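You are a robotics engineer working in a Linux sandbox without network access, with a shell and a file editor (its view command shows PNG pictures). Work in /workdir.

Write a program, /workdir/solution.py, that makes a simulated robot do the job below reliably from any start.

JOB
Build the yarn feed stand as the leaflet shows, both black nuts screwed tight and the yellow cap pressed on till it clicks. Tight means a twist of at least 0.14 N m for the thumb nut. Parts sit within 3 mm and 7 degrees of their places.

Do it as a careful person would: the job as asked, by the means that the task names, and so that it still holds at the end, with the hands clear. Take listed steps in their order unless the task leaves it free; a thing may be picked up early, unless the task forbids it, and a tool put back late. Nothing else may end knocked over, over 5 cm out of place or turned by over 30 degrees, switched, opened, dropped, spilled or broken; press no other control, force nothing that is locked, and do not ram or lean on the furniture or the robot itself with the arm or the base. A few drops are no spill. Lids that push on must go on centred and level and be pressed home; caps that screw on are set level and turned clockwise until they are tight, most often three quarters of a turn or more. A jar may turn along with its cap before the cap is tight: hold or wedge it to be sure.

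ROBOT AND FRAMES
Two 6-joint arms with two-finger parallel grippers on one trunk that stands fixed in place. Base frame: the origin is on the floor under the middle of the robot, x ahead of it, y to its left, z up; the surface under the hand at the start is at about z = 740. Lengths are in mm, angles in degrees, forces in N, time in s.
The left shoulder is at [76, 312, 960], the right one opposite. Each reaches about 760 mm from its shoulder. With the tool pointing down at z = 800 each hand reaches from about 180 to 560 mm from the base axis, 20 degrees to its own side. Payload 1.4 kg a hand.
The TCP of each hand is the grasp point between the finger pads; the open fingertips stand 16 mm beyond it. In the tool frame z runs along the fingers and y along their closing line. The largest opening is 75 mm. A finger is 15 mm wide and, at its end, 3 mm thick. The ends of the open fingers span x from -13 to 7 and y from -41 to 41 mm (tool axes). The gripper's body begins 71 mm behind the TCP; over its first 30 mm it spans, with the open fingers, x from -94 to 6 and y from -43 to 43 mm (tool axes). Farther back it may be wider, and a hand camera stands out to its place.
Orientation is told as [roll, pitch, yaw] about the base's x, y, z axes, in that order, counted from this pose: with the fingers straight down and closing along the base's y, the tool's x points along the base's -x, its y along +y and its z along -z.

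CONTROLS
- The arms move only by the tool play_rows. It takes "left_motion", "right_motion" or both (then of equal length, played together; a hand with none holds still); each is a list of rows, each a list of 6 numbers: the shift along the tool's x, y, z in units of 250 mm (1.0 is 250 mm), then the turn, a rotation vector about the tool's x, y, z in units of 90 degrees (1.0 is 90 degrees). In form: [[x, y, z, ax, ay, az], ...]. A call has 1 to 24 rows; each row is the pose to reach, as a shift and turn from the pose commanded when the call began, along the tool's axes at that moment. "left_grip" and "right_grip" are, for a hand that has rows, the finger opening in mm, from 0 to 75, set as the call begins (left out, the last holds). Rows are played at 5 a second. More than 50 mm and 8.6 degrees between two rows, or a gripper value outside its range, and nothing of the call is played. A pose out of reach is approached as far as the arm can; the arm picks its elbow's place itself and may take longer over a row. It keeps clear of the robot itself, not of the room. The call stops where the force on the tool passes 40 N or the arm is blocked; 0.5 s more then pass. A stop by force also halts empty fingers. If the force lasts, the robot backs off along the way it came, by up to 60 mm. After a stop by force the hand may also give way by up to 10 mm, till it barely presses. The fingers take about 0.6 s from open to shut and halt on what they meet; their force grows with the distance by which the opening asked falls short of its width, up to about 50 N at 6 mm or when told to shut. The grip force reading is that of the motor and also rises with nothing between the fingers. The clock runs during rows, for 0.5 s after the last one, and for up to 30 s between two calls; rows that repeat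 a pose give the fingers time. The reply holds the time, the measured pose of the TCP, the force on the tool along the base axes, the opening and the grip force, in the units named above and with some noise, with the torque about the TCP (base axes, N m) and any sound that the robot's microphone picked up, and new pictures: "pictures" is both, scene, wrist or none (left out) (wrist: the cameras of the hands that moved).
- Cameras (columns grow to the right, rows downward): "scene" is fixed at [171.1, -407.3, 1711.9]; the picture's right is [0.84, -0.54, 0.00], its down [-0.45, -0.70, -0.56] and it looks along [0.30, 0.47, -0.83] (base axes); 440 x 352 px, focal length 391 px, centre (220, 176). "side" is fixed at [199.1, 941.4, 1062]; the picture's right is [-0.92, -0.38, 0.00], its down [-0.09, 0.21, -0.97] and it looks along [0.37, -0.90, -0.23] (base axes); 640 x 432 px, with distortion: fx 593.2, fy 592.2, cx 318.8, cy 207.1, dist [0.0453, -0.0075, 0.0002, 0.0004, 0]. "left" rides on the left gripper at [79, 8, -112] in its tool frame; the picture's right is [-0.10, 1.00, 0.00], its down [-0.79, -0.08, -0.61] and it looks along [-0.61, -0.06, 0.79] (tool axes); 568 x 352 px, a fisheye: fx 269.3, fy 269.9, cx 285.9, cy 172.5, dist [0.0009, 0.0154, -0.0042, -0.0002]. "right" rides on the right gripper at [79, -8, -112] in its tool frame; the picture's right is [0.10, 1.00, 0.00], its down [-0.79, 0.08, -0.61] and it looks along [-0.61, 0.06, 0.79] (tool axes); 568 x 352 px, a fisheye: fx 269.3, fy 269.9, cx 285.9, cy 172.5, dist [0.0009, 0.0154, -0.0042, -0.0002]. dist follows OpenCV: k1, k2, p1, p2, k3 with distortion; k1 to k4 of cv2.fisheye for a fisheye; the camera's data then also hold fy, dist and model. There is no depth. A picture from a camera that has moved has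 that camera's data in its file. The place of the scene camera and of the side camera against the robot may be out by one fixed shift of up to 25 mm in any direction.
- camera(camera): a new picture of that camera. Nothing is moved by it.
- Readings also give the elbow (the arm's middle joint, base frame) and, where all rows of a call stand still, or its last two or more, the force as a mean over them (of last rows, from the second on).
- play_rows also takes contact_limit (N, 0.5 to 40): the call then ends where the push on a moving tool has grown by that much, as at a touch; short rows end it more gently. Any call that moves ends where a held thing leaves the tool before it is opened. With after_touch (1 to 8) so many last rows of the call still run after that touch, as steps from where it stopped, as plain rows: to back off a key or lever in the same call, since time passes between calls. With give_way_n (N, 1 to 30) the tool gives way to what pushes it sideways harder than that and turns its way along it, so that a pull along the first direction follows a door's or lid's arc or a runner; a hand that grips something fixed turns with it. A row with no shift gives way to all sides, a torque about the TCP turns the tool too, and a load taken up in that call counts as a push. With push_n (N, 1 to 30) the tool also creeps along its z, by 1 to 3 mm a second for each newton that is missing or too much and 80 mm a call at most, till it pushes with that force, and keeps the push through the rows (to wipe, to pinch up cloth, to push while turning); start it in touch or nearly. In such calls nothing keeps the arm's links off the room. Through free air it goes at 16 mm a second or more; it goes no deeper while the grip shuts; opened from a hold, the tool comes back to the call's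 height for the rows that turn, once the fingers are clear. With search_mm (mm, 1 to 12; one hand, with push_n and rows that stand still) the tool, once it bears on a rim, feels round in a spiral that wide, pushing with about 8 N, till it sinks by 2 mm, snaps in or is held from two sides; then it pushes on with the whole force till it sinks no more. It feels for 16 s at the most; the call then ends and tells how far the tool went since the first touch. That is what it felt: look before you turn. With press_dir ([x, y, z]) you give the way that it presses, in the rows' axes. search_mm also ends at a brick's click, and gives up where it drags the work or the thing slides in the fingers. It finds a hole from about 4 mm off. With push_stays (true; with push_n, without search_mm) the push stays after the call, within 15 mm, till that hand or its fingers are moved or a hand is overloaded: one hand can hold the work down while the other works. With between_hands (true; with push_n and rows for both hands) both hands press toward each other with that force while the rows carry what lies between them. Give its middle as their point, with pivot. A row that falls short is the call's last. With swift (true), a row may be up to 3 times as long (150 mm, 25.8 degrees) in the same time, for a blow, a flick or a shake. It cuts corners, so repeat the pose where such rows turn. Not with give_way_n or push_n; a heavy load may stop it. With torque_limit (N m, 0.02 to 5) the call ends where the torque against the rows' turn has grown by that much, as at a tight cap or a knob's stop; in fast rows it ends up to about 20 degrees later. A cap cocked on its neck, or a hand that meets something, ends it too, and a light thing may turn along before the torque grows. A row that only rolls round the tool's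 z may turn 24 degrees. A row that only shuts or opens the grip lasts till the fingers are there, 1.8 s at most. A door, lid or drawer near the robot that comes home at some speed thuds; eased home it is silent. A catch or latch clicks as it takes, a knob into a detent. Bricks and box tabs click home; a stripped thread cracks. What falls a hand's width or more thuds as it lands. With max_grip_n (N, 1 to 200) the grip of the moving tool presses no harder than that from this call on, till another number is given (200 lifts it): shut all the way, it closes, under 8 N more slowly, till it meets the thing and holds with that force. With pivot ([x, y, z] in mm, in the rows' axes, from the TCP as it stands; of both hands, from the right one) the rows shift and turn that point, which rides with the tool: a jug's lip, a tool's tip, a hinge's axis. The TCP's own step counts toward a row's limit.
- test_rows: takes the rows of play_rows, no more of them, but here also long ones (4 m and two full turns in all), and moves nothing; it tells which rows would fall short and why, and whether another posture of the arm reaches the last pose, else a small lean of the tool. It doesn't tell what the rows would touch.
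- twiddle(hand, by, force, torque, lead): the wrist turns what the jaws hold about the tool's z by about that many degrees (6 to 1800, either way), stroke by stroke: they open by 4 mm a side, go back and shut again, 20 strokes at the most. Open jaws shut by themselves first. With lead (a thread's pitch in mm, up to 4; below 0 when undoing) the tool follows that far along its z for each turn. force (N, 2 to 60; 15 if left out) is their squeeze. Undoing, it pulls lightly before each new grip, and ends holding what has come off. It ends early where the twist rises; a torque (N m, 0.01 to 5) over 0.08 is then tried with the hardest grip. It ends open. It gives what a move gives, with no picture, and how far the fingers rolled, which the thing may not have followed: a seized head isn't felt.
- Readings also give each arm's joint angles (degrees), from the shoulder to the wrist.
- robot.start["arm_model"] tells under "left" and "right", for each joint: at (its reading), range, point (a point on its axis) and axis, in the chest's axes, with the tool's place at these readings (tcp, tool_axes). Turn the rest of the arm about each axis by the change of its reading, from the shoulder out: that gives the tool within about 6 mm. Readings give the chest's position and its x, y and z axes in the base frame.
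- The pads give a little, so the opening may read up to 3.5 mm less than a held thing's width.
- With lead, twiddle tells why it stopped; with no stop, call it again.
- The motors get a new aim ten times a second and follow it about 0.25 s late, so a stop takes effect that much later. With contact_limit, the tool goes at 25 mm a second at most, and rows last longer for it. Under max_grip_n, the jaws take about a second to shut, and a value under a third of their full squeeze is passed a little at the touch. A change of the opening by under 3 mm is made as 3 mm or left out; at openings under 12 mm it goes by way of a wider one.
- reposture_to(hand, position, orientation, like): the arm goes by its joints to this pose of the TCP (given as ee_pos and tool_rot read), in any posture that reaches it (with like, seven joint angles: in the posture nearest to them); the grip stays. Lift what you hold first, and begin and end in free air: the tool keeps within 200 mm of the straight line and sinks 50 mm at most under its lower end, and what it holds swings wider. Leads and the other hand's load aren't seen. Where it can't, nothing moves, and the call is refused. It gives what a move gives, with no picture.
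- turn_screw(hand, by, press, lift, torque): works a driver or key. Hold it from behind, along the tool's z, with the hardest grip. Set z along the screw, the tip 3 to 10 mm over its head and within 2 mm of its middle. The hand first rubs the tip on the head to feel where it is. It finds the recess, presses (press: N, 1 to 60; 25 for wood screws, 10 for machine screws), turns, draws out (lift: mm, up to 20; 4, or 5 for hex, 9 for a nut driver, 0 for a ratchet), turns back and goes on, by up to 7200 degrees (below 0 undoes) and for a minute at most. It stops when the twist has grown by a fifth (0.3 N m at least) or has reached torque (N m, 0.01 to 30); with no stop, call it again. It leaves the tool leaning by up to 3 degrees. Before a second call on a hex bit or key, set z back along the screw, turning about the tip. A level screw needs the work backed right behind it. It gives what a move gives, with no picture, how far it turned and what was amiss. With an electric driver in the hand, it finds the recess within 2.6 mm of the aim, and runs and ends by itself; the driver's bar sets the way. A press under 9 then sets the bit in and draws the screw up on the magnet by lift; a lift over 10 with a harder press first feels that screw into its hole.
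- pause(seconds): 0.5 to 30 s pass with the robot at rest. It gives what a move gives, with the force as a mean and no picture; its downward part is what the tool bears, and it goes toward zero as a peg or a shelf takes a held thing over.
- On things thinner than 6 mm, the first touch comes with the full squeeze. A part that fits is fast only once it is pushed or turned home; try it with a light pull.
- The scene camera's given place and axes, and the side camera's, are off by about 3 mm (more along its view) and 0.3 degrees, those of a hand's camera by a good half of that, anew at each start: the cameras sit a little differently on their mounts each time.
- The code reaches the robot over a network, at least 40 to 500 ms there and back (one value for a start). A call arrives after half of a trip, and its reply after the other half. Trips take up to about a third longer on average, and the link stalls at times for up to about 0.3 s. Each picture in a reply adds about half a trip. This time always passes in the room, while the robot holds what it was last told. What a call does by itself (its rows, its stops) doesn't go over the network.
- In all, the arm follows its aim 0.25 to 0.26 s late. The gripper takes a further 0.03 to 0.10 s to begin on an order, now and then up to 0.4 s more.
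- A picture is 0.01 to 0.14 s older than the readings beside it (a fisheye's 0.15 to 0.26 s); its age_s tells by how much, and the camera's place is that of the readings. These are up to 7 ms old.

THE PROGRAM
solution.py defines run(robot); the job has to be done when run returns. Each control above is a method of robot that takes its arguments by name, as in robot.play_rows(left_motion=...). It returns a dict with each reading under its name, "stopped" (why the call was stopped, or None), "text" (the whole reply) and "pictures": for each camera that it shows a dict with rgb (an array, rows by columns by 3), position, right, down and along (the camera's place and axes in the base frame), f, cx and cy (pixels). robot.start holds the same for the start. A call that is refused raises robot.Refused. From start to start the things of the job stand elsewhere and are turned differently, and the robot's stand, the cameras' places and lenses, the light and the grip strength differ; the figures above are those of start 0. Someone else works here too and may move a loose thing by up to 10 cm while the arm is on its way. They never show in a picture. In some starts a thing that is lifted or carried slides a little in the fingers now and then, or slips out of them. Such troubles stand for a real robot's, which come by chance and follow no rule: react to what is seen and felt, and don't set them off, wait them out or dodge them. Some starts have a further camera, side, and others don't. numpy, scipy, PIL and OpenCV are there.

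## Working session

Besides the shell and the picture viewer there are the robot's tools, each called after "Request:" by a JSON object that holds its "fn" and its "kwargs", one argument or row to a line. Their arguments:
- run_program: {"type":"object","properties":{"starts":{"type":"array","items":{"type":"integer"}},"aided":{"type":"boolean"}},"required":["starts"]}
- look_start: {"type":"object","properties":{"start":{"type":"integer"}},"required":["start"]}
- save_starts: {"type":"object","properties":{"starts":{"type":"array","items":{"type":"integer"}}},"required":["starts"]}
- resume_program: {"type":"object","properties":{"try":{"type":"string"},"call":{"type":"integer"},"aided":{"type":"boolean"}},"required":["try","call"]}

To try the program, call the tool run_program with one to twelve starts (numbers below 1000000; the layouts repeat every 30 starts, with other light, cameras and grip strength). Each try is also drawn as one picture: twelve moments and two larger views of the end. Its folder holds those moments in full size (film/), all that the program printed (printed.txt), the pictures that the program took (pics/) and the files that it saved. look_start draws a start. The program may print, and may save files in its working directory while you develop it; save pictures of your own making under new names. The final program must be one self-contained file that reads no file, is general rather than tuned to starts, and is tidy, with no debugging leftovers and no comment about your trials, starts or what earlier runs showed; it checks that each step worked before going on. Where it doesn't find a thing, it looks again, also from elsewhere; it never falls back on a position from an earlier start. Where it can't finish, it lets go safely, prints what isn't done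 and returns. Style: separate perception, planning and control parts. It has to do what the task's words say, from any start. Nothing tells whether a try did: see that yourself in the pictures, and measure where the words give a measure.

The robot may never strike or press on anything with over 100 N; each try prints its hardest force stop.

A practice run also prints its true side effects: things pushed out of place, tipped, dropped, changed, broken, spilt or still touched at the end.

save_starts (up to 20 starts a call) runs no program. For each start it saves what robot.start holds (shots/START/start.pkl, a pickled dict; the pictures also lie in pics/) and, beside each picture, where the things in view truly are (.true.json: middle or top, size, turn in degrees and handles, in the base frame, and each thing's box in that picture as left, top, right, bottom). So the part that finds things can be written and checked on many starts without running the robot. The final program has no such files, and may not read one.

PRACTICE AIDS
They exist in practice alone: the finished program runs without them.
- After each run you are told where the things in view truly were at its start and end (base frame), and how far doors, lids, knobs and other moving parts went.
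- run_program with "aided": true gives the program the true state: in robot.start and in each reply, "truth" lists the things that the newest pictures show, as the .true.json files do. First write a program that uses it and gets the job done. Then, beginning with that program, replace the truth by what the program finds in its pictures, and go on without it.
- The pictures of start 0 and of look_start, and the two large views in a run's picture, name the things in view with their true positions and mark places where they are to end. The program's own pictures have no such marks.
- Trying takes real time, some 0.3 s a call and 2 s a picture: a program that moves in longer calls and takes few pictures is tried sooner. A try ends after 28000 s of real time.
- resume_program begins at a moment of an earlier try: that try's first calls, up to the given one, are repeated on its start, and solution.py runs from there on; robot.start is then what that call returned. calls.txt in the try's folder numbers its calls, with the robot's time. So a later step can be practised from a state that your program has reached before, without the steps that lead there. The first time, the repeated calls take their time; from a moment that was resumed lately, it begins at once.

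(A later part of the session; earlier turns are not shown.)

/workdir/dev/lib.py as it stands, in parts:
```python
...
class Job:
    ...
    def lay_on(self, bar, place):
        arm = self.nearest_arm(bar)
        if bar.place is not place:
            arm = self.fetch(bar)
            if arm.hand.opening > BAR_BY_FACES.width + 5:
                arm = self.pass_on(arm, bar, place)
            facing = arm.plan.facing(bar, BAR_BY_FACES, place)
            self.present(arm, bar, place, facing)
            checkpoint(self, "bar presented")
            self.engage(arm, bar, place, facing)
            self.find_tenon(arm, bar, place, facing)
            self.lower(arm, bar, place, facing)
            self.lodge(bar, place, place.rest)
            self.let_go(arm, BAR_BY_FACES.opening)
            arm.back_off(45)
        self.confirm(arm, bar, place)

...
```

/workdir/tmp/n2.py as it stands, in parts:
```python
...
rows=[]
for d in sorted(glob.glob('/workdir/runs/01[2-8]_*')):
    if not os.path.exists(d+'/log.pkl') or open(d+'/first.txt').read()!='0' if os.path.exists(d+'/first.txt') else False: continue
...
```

Request:
{"fn": "run_program", "kwargs": {
  "starts": [42,43,44,45,46,48,49,50,51,52,53,54],
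  "aided": true
}}

```text
start 42: the program ran to its end; ended at 1453 s after 591 calls; force stops 0; side effects: none; picture: runs/021_start42/film.png
truly, at the start (base frame, mm): feed stand base middle [508.0, 27.0, 779.0], turned -96.0 degrees; tension disc middle [458.0, 348.0, 752.0], turned -107.0 degrees; wax ring middle [425.0, 243.0, 754.0], turned -107.0 degrees; brass weight middle [474.0, 400.0, 753.0], turned -107.0 degrees; cone seat middle [560.0, 215.0, 745.0], turned -90.0 degrees; yarn cone middle [696.0, -218.0, 785.0], turned -113.0 degrees; tension disc middle [443.0, -296.0, 752.0], turned -105.0 degrees; wax ring middle [471.0, -190.0, 754.0], turned -105.0 degrees; brass weight middle [429.0, -349.0, 753.0], turned -105.0 degrees; cone seat middle [568.0, -193.0, 745.0], turned -120.0 degrees; yarn cone middle [637.0, 242.0, 785.0], turned -87.0 degrees; square mast middle [719.0, -100.0, 837.0], turned -108.0 degrees; guide bar middle [590.0, 411.0, 747.0], turned -91.0 degrees; thumb nut middle [442.0, 295.0, 754.0], turned -107.0 degrees; thumb nut middle [457.0, -243.0, 754.0], turned -105.0 degrees; mast cap middle [571.0, -277.0, 748.0], turned -67.0 degrees
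truly, at the end (base frame, mm): feed stand base middle [508.0, 27.0, 779.0], turned -96.0 degrees; tension disc middle [473.0, 76.0, 770.0], turned -152.0 degrees; wax ring middle [474.0, 76.0, 781.0], turned -130.0 degrees; brass weight middle [474.0, 77.0, 792.0], turned -149.0 degrees; cone seat middle [554.0, 113.0, 759.0], turned -101.0 degrees; yarn cone middle [553.0, 112.0, 810.0], turned -80.0 degrees; tension disc middle [464.0, -13.0, 770.0], turned -83.0 degrees; wax ring middle [464.0, -14.0, 781.0], turned -86.0 degrees; brass weight middle [464.0, -13.0, 792.0], turned -65.0 degrees; cone seat middle [533.0, -67.0, 759.0], turned -104.0 degrees; yarn cone middle [533.0, -66.0, 810.0], turned -119.0 degrees; square mast middle [543.0, 23.0, 845.0], turned -96.0 degrees; guide bar middle [543.0, 23.0, 921.0], turned 88.0 degrees; thumb nut middle [474.0, 76.0, 808.0], turned -101.0 degrees; thumb nut middle [464.0, -13.0, 808.0], turned -57.0 degrees; mast cap middle [543.0, 23.0, 936.0], turned -36.0 degrees

start 43: the program ran to its end; ended at 1593 s after 563 calls; force stops 0; side effects: none; picture: runs/021_start43/film.png
truly, at the start (base frame, mm): feed stand base middle [507.0, 27.0, 779.0], turned -89.0 degrees; tension disc middle [388.0, 336.0, 752.0], turned -87.0 degrees; wax ring middle [393.0, 226.0, 754.0], turned -87.0 degrees; brass weight middle [385.0, 391.0, 753.0], turned -87.0 degrees; cone seat middle [513.0, 251.0, 745.0], turned -98.0 degrees; yarn cone middle [706.0, -261.0, 785.0], turned -66.0 degrees; tension disc middle [365.0, -177.0, 752.0], turned -98.0 degrees; wax ring middle [379.0, -67.0, 754.0], turned -98.0 degrees; brass weight middle [358.0, -231.0, 753.0], turned -98.0 degrees; cone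 seat middle [662.0, -42.0, 745.0], turned -81.0 degrees; yarn cone middle [637.0, 234.0, 785.0], turned -75.0 degrees; square mast middle [677.0, -131.0, 837.0], turned -75.0 degrees; guide bar middle [575.0, 393.0, 747.0], turned -89.0 degrees; thumb nut middle [390.0, 281.0, 754.0], turned -87.0 degrees; thumb nut middle [372.0, -122.0, 754.0], turned -98.0 degrees; mast cap middle [505.0, -285.0, 748.0], turned -64.0 degrees
truly, at the end (base frame, mm): feed stand base middle [507.0, 27.0, 779.0], turned -89.0 degrees; tension disc middle [466.0, 72.0, 770.0], turned -125.0 degrees; wax ring middle [465.0, 72.0, 781.0], turned -104.0 degrees; brass weight middle [466.0, 71.0, 792.0], turned -129.0 degrees; cone seat middle [540.0, 118.0, 759.0], turned -113.0 degrees; yarn cone middle [540.0, 117.0, 810.0], turned -29.0 degrees; tension disc middle [467.0, -18.0, 770.0], turned -72.0 degrees; wax ring middle [467.0, -19.0, 781.0], turned -98.0 degrees; brass weight middle [467.0, -18.0, 792.0], turned -80.0 degrees; cone seat middle [543.0, -62.0, 759.0], turned -67.0 degrees; yarn cone middle [541.0, -62.0, 810.0], turned -105.0 degrees; square mast middle [542.0, 28.0, 845.0], turned -89.0 degrees; guide bar middle [542.0, 28.0, 921.0], turned 91.0 degrees; thumb nut middle [466.0, 72.0, 808.0], turned -84.0 degrees; thumb nut middle [467.0, -18.0, 808.0], turned -69.0 degrees; mast cap middle [542.0, 28.0, 936.0], turned -32.0 degrees

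start 44: the program ran to its end; ended at 1337 s after 559 calls; force stops 0; side effects: none; picture: runs/021_start44/film.png
truly, at the start (base frame, mm): feed stand base middle [505.0, 30.0, 779.0], turned -90.0 degrees; tension disc middle [419.0, 314.0, 752.0], turned -91.0 degrees; wax ring middle [418.0, 204.0, 754.0], turned -91.0 degrees; brass weight middle [420.0, 369.0, 753.0], turned -91.0 degrees; cone seat middle [642.0, 150.0, 745.0], turned -113.0 degrees; yarn cone middle [644.0, -244.0, 785.0], turned -108.0 degrees; tension disc middle [362.0, -135.0, 752.0], turned -72.0 degrees; wax ring middle [329.0, -30.0, 754.0], turned -72.0 degrees; brass weight middle [379.0, -187.0, 753.0], turned -72.0 degrees; cone seat middle [459.0, -163.0, 745.0], turned -94.0 degrees; yarn cone middle [636.0, 292.0, 785.0], turned -78.0 degrees; square mast middle [685.0, -139.0, 837.0], turned -95.0 degrees; guide bar middle [495.0, 300.0, 747.0], turned -86.0 degrees; thumb nut middle [418.0, 259.0, 754.0], turned -91.0 degrees; thumb nut middle [345.0, -82.0, 754.0], turned -72.0 degrees; mast cap middle [601.0, -177.0, 748.0], turned -52.0 degrees
truly, at the end (base frame, mm): feed stand base middle [505.0, 30.0, 779.0], turned -90.0 degrees; tension disc middle [465.0, 75.0, 770.0], turned -122.0 degrees; wax ring middle [464.0, 75.0, 781.0], turned -106.0 degrees; brass weight middle [465.0, 75.0, 792.0], turned -128.0 degrees; cone seat middle [541.0, 120.0, 759.0], turned -109.0 degrees; yarn cone middle [540.0, 119.0, 810.0], turned -70.0 degrees; tension disc middle [465.0, -15.0, 770.0], turned -63.0 degrees; wax ring middle [465.0, -16.0, 781.0], turned -73.0 degrees; brass weight middle [465.0, -15.0, 792.0], turned -45.0 degrees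; cone seat middle [540.0, -60.0, 759.0], turned -86.0 degrees; yarn cone middle [541.0, -61.0, 810.0], turned -115.0 degrees; square mast middle [540.0, 30.0, 845.0], turned -90.0 degrees; guide bar middle [540.0, 30.0, 921.0], turned 90.0 degrees; thumb nut middle [465.0, 75.0, 808.0], turned -89.0 degrees; thumb nut middle [465.0, -15.0, 808.0], turned -55.0 degrees; mast cap middle [540.0, 30.0, 936.0], turned -28.0 degrees

start 45: the program ran to its end; ended at 1577 s after 599 calls; force stops 0; side effects: none; picture: runs/021_start45/film.png
truly, at the start (base frame, mm): feed stand base middle [546.0, 27.0, 779.0], turned -92.0 degrees; tension disc middle [388.0, 314.0, 752.0], turned -85.0 degrees; wax ring middle [398.0, 205.0, 754.0], turned -85.0 degrees; brass weight middle [383.0, 369.0, 753.0], turned -85.0 degrees; cone seat middle [641.0, 216.0, 745.0], turned -91.0 degrees; yarn cone middle [684.0, -214.0, 785.0], turned -97.0 degrees; tension disc middle [360.0, -186.0, 752.0], turned -96.0 degrees; wax ring middle [370.0, -76.0, 754.0], turned -96.0 degrees; brass weight middle [354.0, -240.0, 753.0], turned -96.0 degrees; cone seat middle [570.0, -160.0, 745.0], turned -75.0 degrees; yarn cone middle [543.0, 294.0, 785.0], turned -61.0 degrees; square mast middle [712.0, -112.0, 837.0], turned -87.0 degrees; guide bar middle [461.0, 327.0, 747.0], turned -90.0 degrees; thumb nut middle [393.0, 259.0, 754.0], turned -85.0 degrees; thumb nut middle [365.0, -131.0, 754.0], turned -96.0 degrees; mast cap middle [449.0, -176.0, 748.0], turned -52.0 degrees
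truly, at the end (base frame, mm): feed stand base middle [546.0, 27.0, 779.0], turned -92.0 degrees; tension disc middle [507.0, 74.0, 770.0], turned -125.0 degrees; wax ring middle [508.0, 73.0, 781.0], turned -97.0 degrees; brass weight middle [507.0, 73.0, 792.0], turned -127.0 degrees; cone seat middle [584.0, 116.0, 759.0], turned -92.0 degrees; yarn cone middle [583.0, 114.0, 810.0], turned -66.0 degrees; tension disc middle [504.0, -17.0, 770.0], turned -91.0 degrees; wax ring middle [505.0, -17.0, 781.0], turned -101.0 degrees; brass weight middle [504.0, -17.0, 792.0], turned -71.0 degrees; cone seat middle [578.0, -65.0, 759.0], turned -65.0 degrees; yarn cone middle [578.0, -64.0, 810.0], turned -96.0 degrees; square mast middle [581.0, 26.0, 845.0], turned -92.0 degrees; guide bar middle [581.0, 26.0, 921.0], turned -92.0 degrees; thumb nut middle [507.0, 73.0, 808.0], turned -81.0 degrees; thumb nut middle [504.0, -17.0, 808.0], turned -77.0 degrees; mast cap middle [581.0, 26.0, 936.0], turned -38.0 degrees

start 46: the program ran to its end; ended at 1479 s after 565 calls; force stops 0; side effects: none; picture: runs/021_start46/film.png
truly, at the start (base frame, mm): feed stand base middle [516.0, 29.0, 779.0], turned -94.0 degrees; tension disc middle [404.0, 350.0, 752.0], turned -84.0 degrees; wax ring middle [416.0, 240.0, 754.0], turned -84.0 degrees; brass weight middle [398.0, 404.0, 753.0], turned -84.0 degrees; cone seat middle [643.0, 148.0, 745.0], turned -89.0 degrees; yarn cone middle [626.0, -297.0, 785.0], turned -124.0 degrees; tension disc middle [443.0, -286.0, 752.0], turned -111.0 degrees; wax ring middle [484.0, -184.0, 754.0], turned -111.0 degrees; brass weight middle [423.0, -337.0, 753.0], turned -111.0 degrees; cone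 seat middle [567.0, -171.0, 745.0], turned -102.0 degrees; yarn cone middle [640.0, 276.0, 785.0], turned -74.0 degrees; square mast middle [674.0, -140.0, 837.0], turned -115.0 degrees; guide bar middle [537.0, 385.0, 747.0], turned -76.0 degrees; thumb nut middle [410.0, 295.0, 754.0], turned -84.0 degrees; thumb nut middle [464.0, -235.0, 754.0], turned -111.0 degrees; mast cap middle [555.0, -280.0, 748.0], turned -80.0 degrees
truly, at the end (base frame, mm): feed stand base middle [516.0, 29.0, 779.0], turned -94.0 degrees; tension disc middle [478.0, 77.0, 770.0], turned -125.0 degrees; wax ring middle [478.0, 77.0, 781.0], turned -103.0 degrees; brass weight middle [479.0, 77.0, 792.0], turned -128.0 degrees; cone seat middle [557.0, 117.0, 759.0], turned -74.0 degrees; yarn cone middle [557.0, 116.0, 810.0], turned -84.0 degrees; tension disc middle [473.0, -13.0, 770.0], turned -88.0 degrees; wax ring middle [472.0, -13.0, 781.0], turned -91.0 degrees; brass weight middle [472.0, -13.0, 792.0], turned -74.0 degrees; cone seat middle [544.0, -63.0, 759.0], turned -90.0 degrees; yarn cone middle [544.0, -64.0, 810.0], turned -108.0 degrees; square mast middle [550.0, 27.0, 845.0], turned 176.0 degrees; guide bar middle [550.0, 27.0, 921.0], turned -93.0 degrees; thumb nut middle [479.0, 77.0, 808.0], turned -103.0 degrees; thumb nut middle [473.0, -13.0, 808.0], turned -64.0 degrees; mast cap middle [550.0, 27.0, 936.0], turned -48.0 degrees

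start 48: the program ran to its end; ended at 1392 s after 604 calls; force stops 0; side effects: none; picture: runs/021_start48/film.png
truly, at the start (base frame, mm): feed stand base middle [501.0, 28.0, 779.0], turned -87.0 degrees; tension disc middle [412.0, 333.0, 752.0], turned -58.0 degrees; wax ring middle [470.0, 239.0, 754.0], turned -58.0 degrees; brass weight middle [383.0, 380.0, 753.0], turned -58.0 degrees; cone seat middle [570.0, 216.0, 745.0], turned -93.0 degrees; yarn cone middle [633.0, -251.0, 785.0], turned -128.0 degrees; tension disc middle [466.0, -263.0, 752.0], turned -87.0 degrees; wax ring middle [460.0, -153.0, 754.0], turned -87.0 degrees; brass weight middle [469.0, -318.0, 753.0], turned -87.0 degrees; cone seat middle [542.0, -185.0, 745.0], turned -87.0 degrees; yarn cone middle [653.0, 175.0, 785.0], turned -57.0 degrees; square mast middle [676.0, -99.0, 837.0], turned -125.0 degrees; guide bar middle [583.0, 379.0, 747.0], turned -65.0 degrees; thumb nut middle [441.0, 286.0, 754.0], turned -58.0 degrees; thumb nut middle [463.0, -208.0, 754.0], turned -87.0 degrees; mast cap middle [529.0, -264.0, 748.0], turned -78.0 degrees
truly, at the end (base frame, mm): feed stand base middle [501.0, 28.0, 779.0], turned -87.0 degrees; tension disc middle [459.0, 71.0, 770.0], turned -100.0 degrees; wax ring middle [459.0, 71.0, 781.0], turned -76.0 degrees; brass weight middle [459.0, 72.0, 792.0], turned -99.0 degrees; cone seat middle [532.0, 121.0, 759.0], turned -104.0 degrees; yarn cone middle [532.0, 120.0, 810.0], turned -91.0 degrees; tension disc middle [464.0, -19.0, 770.0], turned -57.0 degrees; wax ring middle [463.0, -19.0, 781.0], turned -63.0 degrees; brass weight middle [463.0, -19.0, 792.0], turned -41.0 degrees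; cone seat middle [540.0, -60.0, 759.0], turned -74.0 degrees; yarn cone middle [542.0, -61.0, 810.0], turned -82.0 degrees; square mast middle [536.0, 30.0, 845.0], turned -177.0 degrees; guide bar middle [536.0, 30.0, 921.0], turned -87.0 degrees; thumb nut middle [459.0, 71.0, 808.0], turned -56.0 degrees; thumb nut middle [463.0, -19.0, 808.0], turned -46.0 degrees; mast cap middle [536.0, 30.0, 936.0], turned -48.0 degrees

start 49: the program ran to its end; ended at 1483 s after 608 calls; force stops 0; side effects: none; picture: runs/021_start49/film.png
truly, at the start (base frame, mm): feed stand base middle [509.0, 33.0, 779.0], turned -87.0 degrees; tension disc middle [451.0, 342.0, 752.0], turned -108.0 degrees; wax ring middle [416.0, 237.0, 754.0], turned -108.0 degrees; brass weight middle [468.0, 394.0, 753.0], turned -108.0 degrees; cone seat middle [563.0, 214.0, 745.0], turned -89.0 degrees; yarn cone middle [683.0, -240.0, 785.0], turned -122.0 degrees; tension disc middle [395.0, -264.0, 752.0], turned -113.0 degrees; wax ring middle [438.0, -163.0, 754.0], turned -113.0 degrees; brass weight middle [374.0, -315.0, 753.0], turned -113.0 degrees; cone seat middle [585.0, -201.0, 745.0], turned -93.0 degrees; yarn cone middle [640.0, 195.0, 785.0], turned -76.0 degrees; square mast middle [701.0, -129.0, 837.0], turned -121.0 degrees; guide bar middle [561.0, 384.0, 747.0], turned -83.0 degrees; thumb nut middle [433.0, 289.0, 754.0], turned -108.0 degrees; thumb nut middle [417.0, -214.0, 754.0], turned -113.0 degrees; mast cap middle [547.0, -276.0, 748.0], turned -77.0 degrees
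truly, at the end (base frame, mm): feed stand base middle [509.0, 32.0, 779.0], turned -87.0 degrees; tension disc middle [466.0, 75.0, 770.0], turned -143.0 degrees; wax ring middle [466.0, 75.0, 781.0], turned -128.0 degrees; brass weight middle [467.0, 75.0, 792.0], turned -150.0 degrees; cone seat middle [539.0, 124.0, 759.0], turned -104.0 degrees; yarn cone middle [540.0, 124.0, 810.0], turned -86.0 degrees; tension disc middle [471.0, -15.0, 770.0], turned -82.0 degrees; wax ring middle [472.0, -15.0, 781.0], turned -88.0 degrees; brass weight middle [471.0, -15.0, 792.0], turned -63.0 degrees; cone seat middle [550.0, -56.0, 759.0], turned -76.0 degrees; yarn cone middle [549.0, -55.0, 810.0], turned -101.0 degrees; square mast middle [544.0, 35.0, 845.0], turned -177.0 degrees; guide bar middle [544.0, 34.0, 921.0], turned 94.0 degrees; thumb nut middle [467.0, 75.0, 808.0], turned -105.0 degrees; thumb nut middle [472.0, -15.0, 808.0], turned -66.0 degrees; mast cap middle [544.0, 35.0, 936.0], turned -45.0 degrees
[403] cone seat the left arm did not finish a move: stopped in row 7 (left h
[411] cone seat the cone seat is not where it was

start 50: the program ran to its end; ended at 1552 s after 591 calls; force stops 0; side effects: none; picture: runs/021_start50/film.png
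truly, at the start (base frame, mm): feed stand base middle [504.0, 31.0, 779.0], turned -96.0 degrees; tension disc middle [433.0, 344.0, 752.0], turned -77.0 degrees; wax ring middle [458.0, 237.0, 754.0], turned -77.0 degrees; brass weight middle [420.0, 398.0, 753.0], turned -77.0 degrees; cone seat middle [548.0, 220.0, 745.0], turned -75.0 degrees; yarn cone middle [697.0, -226.0, 785.0], turned -80.0 degrees; tension disc middle [455.0, -267.0, 752.0], turned -75.0 degrees; wax ring middle [427.0, -160.0, 754.0], turned -75.0 degrees; brass weight middle [469.0, -320.0, 753.0], turned -75.0 degrees; cone seat middle [646.0, -90.0, 745.0], turned -90.0 degrees; yarn cone middle [664.0, 240.0, 785.0], turned -105.0 degrees; square mast middle [747.0, -111.0, 837.0], turned -107.0 degrees; guide bar middle [570.0, 394.0, 747.0], turned -96.0 degrees; thumb nut middle [445.0, 291.0, 754.0], turned -77.0 degrees; thumb nut middle [441.0, -213.0, 754.0], turned -75.0 degrees; mast cap middle [583.0, -264.0, 748.0], turned -122.0 degrees
truly, at the end (base frame, mm): feed stand base middle [504.0, 31.0, 779.0], turned -96.0 degrees; tension disc middle [469.0, 80.0, 770.0], turned -112.0 degrees; wax ring middle [469.0, 80.0, 781.0], turned -98.0 degrees; brass weight middle [469.0, 81.0, 792.0], turned -121.0 degrees; cone seat middle [549.0, 117.0, 759.0], turned -87.0 degrees; yarn cone middle [548.0, 116.0, 810.0], turned -46.0 degrees; tension disc middle [460.0, -9.0, 770.0], turned -44.0 degrees; wax ring middle [459.0, -10.0, 781.0], turned -60.0 degrees; brass weight middle [459.0, -9.0, 792.0], turned -36.0 degrees; cone seat middle [530.0, -62.0, 759.0], turned -72.0 degrees; yarn cone middle [529.0, -62.0, 810.0], turned -137.0 degrees; square mast middle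 [539.0, 28.0, 845.0], turned -96.0 degrees; guide bar middle [539.0, 27.0, 921.0], turned 84.0 degrees; thumb nut middle [469.0, 80.0, 808.0], turned -74.0 degrees; thumb nut middle [460.0, -9.0, 808.0], turned -30.0 degrees; mast cap middle [539.0, 28.0, 936.0], turned -91.0 degrees

start 51: the program ran to its end; ended at 1410 s after 587 calls; force stops 0; side effects: none; picture: runs/021_start51/film.png
truly, at the start (base frame, mm): feed stand base middle [494.0, 28.0, 779.0], turned -94.0 degrees; tension disc middle [359.0, 323.0, 752.0], turned -55.0 degrees; wax ring middle [422.0, 233.0, 754.0], turned -55.0 degrees; brass weight middle [328.0, 369.0, 753.0], turned -55.0 degrees; cone seat middle [641.0, 208.0, 745.0], turned -105.0 degrees; yarn cone middle [638.0, -304.0, 785.0], turned -116.0 degrees; tension disc middle [393.0, -258.0, 752.0], turned -121.0 degrees; wax ring middle [450.0, -164.0, 754.0], turned -121.0 degrees; brass weight middle [364.0, -305.0, 753.0], turned -121.0 degrees; cone seat middle [633.0, -54.0, 745.0], turned -121.0 degrees; yarn cone middle [649.0, 114.0, 785.0], turned -104.0 degrees; square mast middle [739.0, -73.0, 837.0], turned -107.0 degrees; guide bar middle [576.0, 406.0, 747.0], turned -85.0 degrees; thumb nut middle [391.0, 278.0, 754.0], turned -55.0 degrees; thumb nut middle [422.0, -211.0, 754.0], turned -121.0 degrees; mast cap middle [527.0, -300.0, 748.0], turned -107.0 degrees
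truly, at the end (base frame, mm): feed stand base middle [494.0, 28.0, 779.0], turned -94.0 degrees; tension disc middle [458.0, 75.0, 770.0], turned -90.0 degrees; wax ring middle [458.0, 75.0, 781.0], turned -85.0 degrees; brass weight middle [458.0, 76.0, 792.0], turned -108.0 degrees; cone seat middle [536.0, 114.0, 759.0], turned -118.0 degrees; yarn cone middle [535.0, 114.0, 810.0], turned -74.0 degrees; tension disc middle [452.0, -14.0, 770.0], turned -82.0 degrees; wax ring middle [451.0, -13.0, 781.0], turned -105.0 degrees; brass weight middle [451.0, -14.0, 792.0], turned -72.0 degrees; cone seat middle [523.0, -65.0, 759.0], turned -108.0 degrees; yarn cone middle [522.0, -65.0, 810.0], turned -115.0 degrees; square mast middle [530.0, 25.0, 845.0], turned -94.0 degrees; guide bar middle [530.0, 25.0, 921.0], turned 86.0 degrees; thumb nut middle [458.0, 76.0, 808.0], turned -40.0 degrees; thumb nut middle [451.0, -14.0, 808.0], turned -75.0 degrees; mast cap middle [530.0, 25.0, 936.0], turned -72.0 degrees
[32] tension disc the left arm did not finish a move: a pose was out of reach

start 52: the program ran to its end; ended at 1488 s after 600 calls; force stops 0; side effects: none; picture: runs/021_start52/film.png
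truly, at the start (base frame, mm): feed stand base middle [509.0, 32.0, 779.0], turned -83.0 degrees; tension disc middle [410.0, 335.0, 752.0], turned -104.0 degrees; wax ring middle [384.0, 229.0, 754.0], turned -104.0 degrees; brass weight middle [423.0, 389.0, 753.0], turned -104.0 degrees; cone seat middle [553.0, 234.0, 745.0], turned -93.0 degrees; yarn cone middle [635.0, -297.0, 785.0], turned -88.0 degrees; tension disc middle [428.0, -292.0, 752.0], turned -84.0 degrees; wax ring middle [416.0, -182.0, 754.0], turned -84.0 degrees; brass weight middle [434.0, -346.0, 753.0], turned -84.0 degrees; cone seat middle [533.0, -180.0, 745.0], turned -70.0 degrees; yarn cone middle [645.0, 232.0, 785.0], turned -89.0 degrees; square mast middle [716.0, -176.0, 837.0], turned -99.0 degrees; guide bar middle [592.0, 383.0, 747.0], turned -64.0 degrees; thumb nut middle [397.0, 282.0, 754.0], turned -104.0 degrees; thumb nut middle [422.0, -237.0, 754.0], turned -84.0 degrees; mast cap middle [564.0, -247.0, 748.0], turned -89.0 degrees
truly, at the end (base frame, mm): feed stand base middle [509.0, 32.0, 779.0], turned -83.0 degrees; tension disc middle [464.0, 72.0, 770.0], turned -134.0 degrees; wax ring middle [463.0, 72.0, 781.0], turned -122.0 degrees; brass weight middle [464.0, 72.0, 792.0], turned -147.0 degrees; cone seat middle [533.0, 125.0, 759.0], turned -105.0 degrees; yarn cone middle [532.0, 124.0, 810.0], turned -47.0 degrees; tension disc middle [475.0, -18.0, 770.0], turned -62.0 degrees; wax ring middle [474.0, -18.0, 781.0], turned -68.0 degrees; brass weight middle [474.0, -18.0, 792.0], turned -44.0 degrees; cone seat middle [555.0, -53.0, 759.0], turned -57.0 degrees; yarn cone middle [553.0, -53.0, 810.0], turned -117.0 degrees; square mast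 middle [544.0, 36.0, 845.0], turned -83.0 degrees; guide bar middle [543.0, 36.0, 921.0], turned -83.0 degrees; thumb nut middle [464.0, 72.0, 808.0], turned -96.0 degrees; thumb nut middle [475.0, -18.0, 808.0], turned -41.0 degrees; mast cap middle [678.0, 37.0, 748.0], turned -138.0 degrees
[591] cap the cap does not sit on the mast
[596] cap the cap is out of reach
[598] cap the cap is out of reach
[600] cap the cap is out of reach

start 53: the program ran to its end; ended at 1587 s after 656 calls; force stops 0; side effects: none; picture: runs/021_start53/film.png
truly, at the start (base frame, mm): feed stand base middle [543.0, 31.0, 779.0], turned -89.0 degrees; tension disc middle [379.0, 241.0, 752.0], turned -74.0 degrees; wax ring middle [409.0, 135.0, 754.0], turned -74.0 degrees; brass weight middle [364.0, 294.0, 753.0], turned -74.0 degrees; cone seat middle [508.0, 219.0, 745.0], turned -88.0 degrees; yarn cone middle [649.0, -313.0, 785.0], turned -123.0 degrees; tension disc middle [407.0, -173.0, 752.0], turned -89.0 degrees; wax ring middle [405.0, -64.0, 754.0], turned -89.0 degrees; brass weight middle [409.0, -228.0, 753.0], turned -89.0 degrees; cone seat middle [482.0, -151.0, 745.0], turned -93.0 degrees; yarn cone middle [600.0, 305.0, 785.0], turned -84.0 degrees; square mast middle [752.0, -120.0, 837.0], turned -81.0 degrees; guide bar middle [515.0, 404.0, 747.0], turned -101.0 degrees; thumb nut middle [394.0, 188.0, 754.0], turned -74.0 degrees; thumb nut middle [406.0, -118.0, 754.0], turned -89.0 degrees; mast cap middle [680.0, -235.0, 748.0], turned -109.0 degrees
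truly, at the end (base frame, mm): feed stand base middle [543.0, 31.0, 779.0], turned -89.0 degrees; tension disc middle [503.0, 75.0, 770.0], turned -95.0 degrees; wax ring middle [503.0, 75.0, 781.0], turned -64.0 degrees; brass weight middle [503.0, 75.0, 792.0], turned -90.0 degrees; cone seat middle [578.0, 120.0, 759.0], turned -87.0 degrees; yarn cone middle [578.0, 120.0, 810.0], turned -83.0 degrees; tension disc middle [503.0, -15.0, 770.0], turned 145.0 degrees; wax ring middle [504.0, -15.0, 781.0], turned 117.0 degrees; brass weight middle [504.0, -15.0, 792.0], turned 64.0 degrees; cone seat middle [579.0, -60.0, 759.0], turned -98.0 degrees; yarn cone middle [578.0, -59.0, 810.0], turned -120.0 degrees; square mast middle [578.0, 31.0, 845.0], turned -89.0 degrees; guide bar middle [578.0, 31.0, 921.0], turned 94.0 degrees; thumb nut middle [503.0, 75.0, 808.0], turned -64.0 degrees; thumb nut middle [504.0, -15.0, 808.0], turned -67.0 degrees; mast cap middle [578.0, 31.0, 936.0], turned -82.0 degrees

start 54: the program ran to its end; ended at 1638 s after 669 calls; force stops 0; side effects: none; picture: runs/021_start54/film.png
truly, at the start (base frame, mm): feed stand base middle [508.0, 36.0, 779.0], turned -88.0 degrees; tension disc middle [430.0, 332.0, 752.0], turned -114.0 degrees; wax ring middle [386.0, 231.0, 754.0], turned -114.0 degrees; brass weight middle [453.0, 382.0, 753.0], turned -114.0 degrees; cone seat middle [642.0, 179.0, 745.0], turned -93.0 degrees; yarn cone middle [618.0, -234.0, 785.0], turned -89.0 degrees; tension disc middle [411.0, -285.0, 752.0], turned -80.0 degrees; wax ring middle [392.0, -177.0, 754.0], turned -80.0 degrees; brass weight middle [421.0, -340.0, 753.0], turned -80.0 degrees; cone seat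 middle [519.0, -192.0, 745.0], turned -80.0 degrees; yarn cone middle [550.0, 304.0, 785.0], turned -111.0 degrees; square mast middle [672.0, -88.0, 837.0], turned -90.0 degrees; guide bar middle [628.0, 389.0, 747.0], turned -84.0 degrees; thumb nut middle [408.0, 282.0, 754.0], turned -114.0 degrees; thumb nut middle [402.0, -231.0, 754.0], turned -80.0 degrees; mast cap middle [523.0, -289.0, 748.0], turned -79.0 degrees
truly, at the end (base frame, mm): feed stand base middle [508.0, 36.0, 779.0], turned -88.0 degrees; tension disc middle [466.0, 78.0, 770.0], turned -149.0 degrees; wax ring middle [466.0, 78.0, 781.0], turned -129.0 degrees; brass weight middle [465.0, 79.0, 792.0], turned -154.0 degrees; cone seat middle [539.0, 128.0, 759.0], turned -89.0 degrees; yarn cone middle [539.0, 129.0, 810.0], turned -55.0 degrees; tension disc middle [470.0, -12.0, 770.0], turned -46.0 degrees; wax ring middle [469.0, -12.0, 781.0], turned -54.0 degrees; brass weight middle [469.0, -11.0, 792.0], turned -32.0 degrees; cone seat middle [547.0, -53.0, 759.0], turned -77.0 degrees; yarn cone middle [545.0, -52.0, 810.0], turned -148.0 degrees; square mast middle [542.0, 37.0, 845.0], turned -87.0 degrees; guide bar middle [605.0, 45.0, 758.0], turned 154.0 degrees; thumb nut middle [466.0, 79.0, 808.0], turned -110.0 degrees; thumb nut middle [469.0, -11.0, 808.0], turned -35.0 degrees; mast cap middle [523.0, -289.0, 748.0], turned -79.0 degrees
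[601] guide bar the bar does not go over the tenon
[662] guide bar the guide bar does not sit on the mast
[667] guide bar the guide bar is out of reach
[669] guide bar the guide bar is out of reach
```

```bash
cd /workdir && cat > dev/st.py <<'E'
"""st.py RUNPREFIX : per-step effort (lands/rubs), tighten readings, press force, odd events"""
import sys,glob,re
for d in sorted(glob.glob('/workdir/runs/'+sys.argv[1]+'*')):
    steps=[]; odd={}
    for l in open(d+'/notes.txt'):
        w=l.split('] ',1)[-1].strip()
        if w.startswith('checkpoint') and w.split()[-1] in('left','right'): steps.append(dict(k=w.split()[1][:2],land=0,ten=0,tight=[],press=0))
        if not steps: continue
        s=steps[-1]
        if w.startswith('land'): s['land']+=1
        if w.startswith('tenon'): s['ten']+=1
        if w.startswith('press'): s['press']=w.split()[1]
        if w.startswith('tighten'): s['tight'].append(max(map(float,re.findall(r'-?\d\.\d*',w))))
        for k in('STOPPED','SHORT','LOST','TROUBLE','CRASH','DONE'):
            if w.startswith(k): odd[k]=odd.get(k,0)+1
        if w.startswith('HEARD'): odd[w[6:]]=odd.get(w[6:],0)+1
    print(d.split('start')[-1],' '.join('%s%d'%(s['k'],s['land'])+('t%d'%s['ten'] if s['ten'] else '')+(str(s['tight']).replace(' ','').replace('0.','.') if s['tight'] else '')+('p%s'%s['press'] if s['press'] else '') for s in steps),' '.join('%s:%d'%(k[:5],v) for k,v in odd.items()))
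E
python3 dev/st.py 021; sed -n '/checkpoint cap right/,$p' runs/021_start52/notes.txt | cut -c1-140; sed -n '/checkpoint bar presented/,$p' runs/021_start54/notes.txt | cut -c1-130 | awk 'NR<12 || NR>28' | cut -c1-110 | grep -v "   rub" | head -70
```

```text
42 te1 te1 wa1 wa1 br1 br1 th4[.3] th1[.43] co1 co1 re1 bl1 ma1 gu1t1 ca1p14 snap:1 DONE:1
43 te1 te1 wa1 wa1 br1 br1 th2[.39] th1[.35] co1 co1 re1 bl1 ma2 gu1t1 ca1p14 snap:1 DONE:1
44 te1 te1 wa1 wa1 br1 br1 th2[.32] th1[.31] co1 co1 re1 bl1 ma1 gu1t1 ca1p18 LOST:1 snap:1 DONE:1
45 te1 te2 wa1 wa1 br1 br1 th1[.32] th2[.32] co1 co1 re1 bl1 ma1 gu1t2 ca2p20 LOST:1 snap:1 DONE:1
46 te1 te1 wa1 wa1 br1 br1 th4[.37] th1[.32] co1 co1 re1 bl1 ma1 gu1t1 ca1p16 snap:1 DONE:1
48 te1 te1 wa1 wa1 br1 br1 th2[.31,.37] th1[.28,.37] co1 co1 re1 bl2 ma1 gu1t3 ca1p18 snap:1 DONE:1
49 te1 te1 wa1 wa1 br1 br1 th1[.26,.34] th1[.09,.3] co1 co1 re1 bl1 ma1 gu1t1 ca1p12 STOPP:1 TROUB:2 LOST:2 snap:1 DONE:1
50 te1 te1 wa1 wa1 br1 br1 th1[.33] th3[.35] co1 co1 re1 bl1 ma1 gu1t9 ca1p12 snap:1 DONE:1
51 te2 te1 wa1 wa1 br1 br1 th2[.3] th1[.3] co1 co1 re1 bl1 ma1 gu2t1 ca1p14 SHORT:1 TROUB:1 LOST:1 snap:1 DONE:1
52 te1 te1 wa1 wa1 br1 br1 th1[.32] th1[.06,.44] co1 co1 re1 bl1 ma1 gu1t1 ca1p28 STOPP:1 thud:1 LOST:1 TROUB:4
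53 te1 te1 wa2 wa1 br1 br1 th2[.33] th1[.07,.1,.36] co1 co1 re1 bl1 ma1 gu3t6 ca1p14 snap:1 DONE:1
54 te1 te1 wa1 wa1 br1 br1 th1[.41] th2[.39] co1 co1 re1 bl1 ma1 gu6t13 SHORT:1 TROUB:4 LOST:1
[533 1340] checkpoint cap right
[533 1340] plan right cap 0.47 40
[539 1358] shifted right cone seat [-0.   0.5 -0.1 -0.1 -1.5 -0. ] 0.48 3 -> 0.79 1
[539 1358] take cap [-3.69  0.42  0.08]
[541 1363] take cap [-2.35 -0.    0.4 ]
[543 1368] take cap [-1.61 -0.38  0.21]
[545 1371]   shut True 21.1 [10.33  0.07 18.51]
[550 1384] held cap True [10.56 -0.03 18.3 ] 21.1 0.54
[552 1389] held cap True [10.47  0.02 18.52] 21.1 0.36
[552 1389] checkpoint cap held
[554 1394]    land [-0.04  1.51] 1.2 1.2 [-5.02 -3.   -1.67]
[556 1402] shifted left guide bar [-1.5  2.1  1.2 -1.6 -0.8 -0.1] 0.50 75 -> 0.92 13
[556 1402] shifted left mast [ 0.1  0.   5.5 -1.4 -0.3  0. ] 0.36 22 -> 0.88 1
[556 1402] shifted right guide bar [-0.1 -3.1 -6.1  1.7  0.3 -0. ] 0.21 13 -> 0.93 8
[556 1402]    rub [-0.28  3.07] 1.0 7.4 [-0.7  -0.37  2.17]
[558 1405]   press 4 [-1.8 -0.4  4.4] [-0.01  0.03 -0.01]
[559 1407]   press 6 [-4.2 -2.5  6.9] [-0.01  0.01  0.03]
[560 1408]   press 8 [-4.3 -3.1  7.9] [ 0.02 -0.01 -0.03]
[561 1409]   press 10 [-3.6 -2.3 10.5] [-0.01  0.    0.03]
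[562 1411]   press 12 [-2.8 -2.3 13.4] [0.04 0.   0.02]
[563 1412]   press 14 [-1.6 -0.7 16.4] [-0.01  0.02  0.06]
[564 1413]   press 16 [-1.  -1.2 17.9] [-0.02  0.   -0.01]
[565 1415]   press 18 [-2.2 -1.4 19.9] [-0.02 -0.01 -0.01]
[566 1416]   press 20 [-1.7 -1.9 21.9] [ 0.01 -0.03  0.03]
[567 1417]   press 22 [-2.3 -2.2 22.5] [-0.01 -0.05  0.02]
[568 1419]   press 24 [-4.4 -1.6 25. ] [ 0.04 -0.05  0.02]
[569 1420]   press 26 [-2.8 -1.9 26.7] [ 0.04 -0.07  0.  ]
[570 1422] STOPPED stopped in row 2 (right hand): the arm was blocked; the commanded pose
[572 1423]   press 28 [1.1 0.5 1.5] [-0.03  0.04  0.  ]
[574 1426] HEARD thud
[576 1429] shifted left guide bar [ 1.9 -2.  -1.7  1.2  1.8  1.2] 0.25 24 -> 0.87 12
[576 1429] shifted left mast [-0.  -0.   0.   1.1  0.4 -0. ] 0.76 29 -> 0.98 0
[576 1429] confirm False [0. 0. 0.] 0.6
[580 1440] confirm False [0. 0. 0.] 0.5
[584 1450] confirm False [0. 0. 0.] 0.5
[588 1461] confirm False [0. 0. 0.] 0.5
[591 1469] LOST cap [556.  18. 937.]
[591 1469] TROUBLE cap the cap does not sit on the mast
[593 1472] search ['cap'] [555.71  18.18 740.  ]
[596 1481] FOUND cap [693.  14. 740.]
[596 1481] plan left cap inf 0
[596 1481] plan right cap inf 0
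[596 1481] TROUBLE cap the cap is out of reach
[598 1485] plan left cap inf 0
[598 1485] plan right cap inf 0
[598 1485] TROUBLE cap the cap is out of reach
[600 1488] plan left cap inf 0
[600 1488] plan right cap inf 0
[600 1488] TROUBLE cap the cap is out of reach
[561 1333] checkpoint bar presented
[562 1337]    land [2.09 3.17] 0.4 0.4 [-0.4  0.4  0.1]
[566 1353] shifted right guide bar [-1.8 -7.1 -0.3  0.3 -0.1  3.5] 0.68 21 -> 0.98 2
[566 1353] shifted right mast [ 0.4 -0.2  0.5 -0.1 -0.9  0.1] 0.53 6 -> 0.93 1
[566 1353] held guide bar True [57.34 -6.42 16.67] 12.6 1.56
[568 1357] shifted right guide bar [-0.4 -7.5 -0.4  0.5 -0.1  3.9] 0.70 21 -> 0.96 2
[568 1357] shifted right mast [-0.9  0.3 -1.1 -0.8  0.7  6.2] 0.56 7 -> 0.85 11
[568 1357] held guide bar True [57.15 -6.43 16.43] 12.6 1.58
[570 1360] shifted right guide bar [-0.3 -8.1 -0.1  0.3  0.2  5. ] 0.69 21 -> 0.97 2
[587 1413] shifted right mast [-1.7  1.6 -0.8 -0.4  1.   5.6] 0.52 11 -> 0.85 16
[587 1413] held guide bar True [54.14 -6.05 23.  ] 12.6 0.5
[588 1416]    tenon [-4.22 -5.16] -1.1 [-4.67 -2.36  2.27]
[590 1423]    tenon [-3.46 -4.88] -1.0 [-5.11 -2.5   1.48]
[592 1431]    tenon [-6.4 -4.8] -1.2 [-3.92 -1.36  1.07]
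[594 1437] shifted right guide bar [-3.2 -7.7 -0.4  0.4 -0.   1.9] 0.67 17 -> 0.94 5
[594 1437] held guide bar True [59.04 -6.41 17.34] 12.6 1.38
[595 1440]    tenon [-5.81 -9.82] -0.7 [-6.74 -3.7   2.36]
[597 1447]    tenon [-6.64 -9.32] -0.2 [-5.18 -2.32  1.18]
[599 1455]    tenon [ -7.57 -10.45] 0.3 [-2.91 -1.39  0.07]
[601 1461] held guide bar True [54.26 -6.08 22.62] 12.6 0.49
[601 1461] TROUBLE guide bar the bar does not go over the tenon
[610 1480] held guide bar True [54.35 -6.26 23.  ] 12.6 0.53
[612 1484] held guide bar True [54.39 -6.24 22.74] 12.6 0.58
[612 1484] checkpoint bar presented
[613 1488]    land [0.81 0.99] -0.3 -0.3 [-1.2 -0.1  0.9]
[617 1504] shifted right guide bar [-3.7 -6.7 -0.3  0.3  0.   0.5] 0.69 22 -> 0.98 6
[617 1504] held guide bar True [60.06 -6.48 18.12] 12.6 1.39
[619 1510] shifted right guide bar [-1.9 -7.3 -0.2  0.3 -0.   2.2] 0.72 23 -> 0.97 3
[619 1510] held guide bar True [58.46 -6.43 17.48] 12.6 1.59
[621 1514] shifted right guide bar [-2.  -7.6 -1.4  1.6 -0.6  1. ] 0.71 20 -> 0.98 9
[621 1514] held guide bar True [59.63 -6.49 17.76] 12.6 1.41
[623 1518] held guide bar True [54.47 -6.16 22.81] 12.6 0.55
[624 1522]    land [0.47 0.59] -0.3 -0.3 [-0.9 -0.3  1.5]
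[629 1540] held guide bar True [54.32 -6.15 22.7 ] 12.6 0.61
[630 1544]    land [0.7  0.37] -0.4 -0.4 [-0.5  0.1  0.9]
[634 1559] shifted right guide bar [-2.9 -7.5 -0.2 -0.2  0.1  2.5] 0.69 26 -> 0.96 3
[634 1559] held guide bar True [58.63 -6.43 16.92] 12.6 1.45
[636 1562] shifted right guide bar [-3.6 -7.5 -0.2 -0.   0.1  0.8] 0.72 23 -> 0.98 6
[636 1562] held guide bar True [60.17 -6.48 17.94] 12.6 1.4
[638 1566] shifted right guide bar [-3.1 -7.2 -0.5  0.2  0.1  1.8] 0.72 25 -> 0.93 5
[638 1566] held guide bar True [59.35 -6.45 17.3 ] 12.6 1.46
[640 1569] shifted right guide bar [-4.1 -7.1 -0.   0.3  0.2  1.9] 0.68 26 -> 0.97 5
[640 1569] held guide bar True [58.96 -6.25 17.44] 12.6 1.51
[641 1573]    land [ 1.91 -0.1 ] 16.6 16.6 [-2.2 -0.1  0.3]
[642 1574]    tenon [ 0.77 -0.12] 12.3 [-1.98 -1.16  1.4 ]
[643 1576]    lower [0.18 0.58 0.49] [-3.16 -1.26  2.59]
[647 1582] shifted right mast [ 0.3  1.6  2.1 -1.4 -2.6 -4.4] 0.37 5 -> 0.72 17
[647 1582] confirm False [0. 0. 0.] 4.7
[651 1595] shifted right mast [ 0.9  0.4 -4.1  4.9  2.5 -9.5] 0.49 2 -> 0.78 32
[651 1595] confirm False [0. 0. 0.] 0.9
[655 1605] confirm False [0. 0. 0.] 0.8
[659 1615] confirm False [0. 0. 0.] 0.5
[662 1624] LOST guide bar [548.  62. 913.]
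[662 1624] TROUBLE guide bar the guide bar does not sit on the mast
[664 1626] search ['guide bar'] [547.83  62.39 740.  ]
[667 1634] shifted left red cone [-1.4  0.4  1.3  0.3 -0.8 -0. ] 0.70 37 -> 0.86 3
[667 1634] FOUND guide bar [596.  80. 753.]
[667 1634] plan left guide bar inf 20
[667 1634] plan right guide bar inf 20
[667 1634] TROUBLE guide bar the guide bar is out of reach
[669 1638] plan left guide bar inf 20
[669 1638] plan right guide bar inf 20
[669 1638] TROUBLE guide bar the guide bar is out of reach
```

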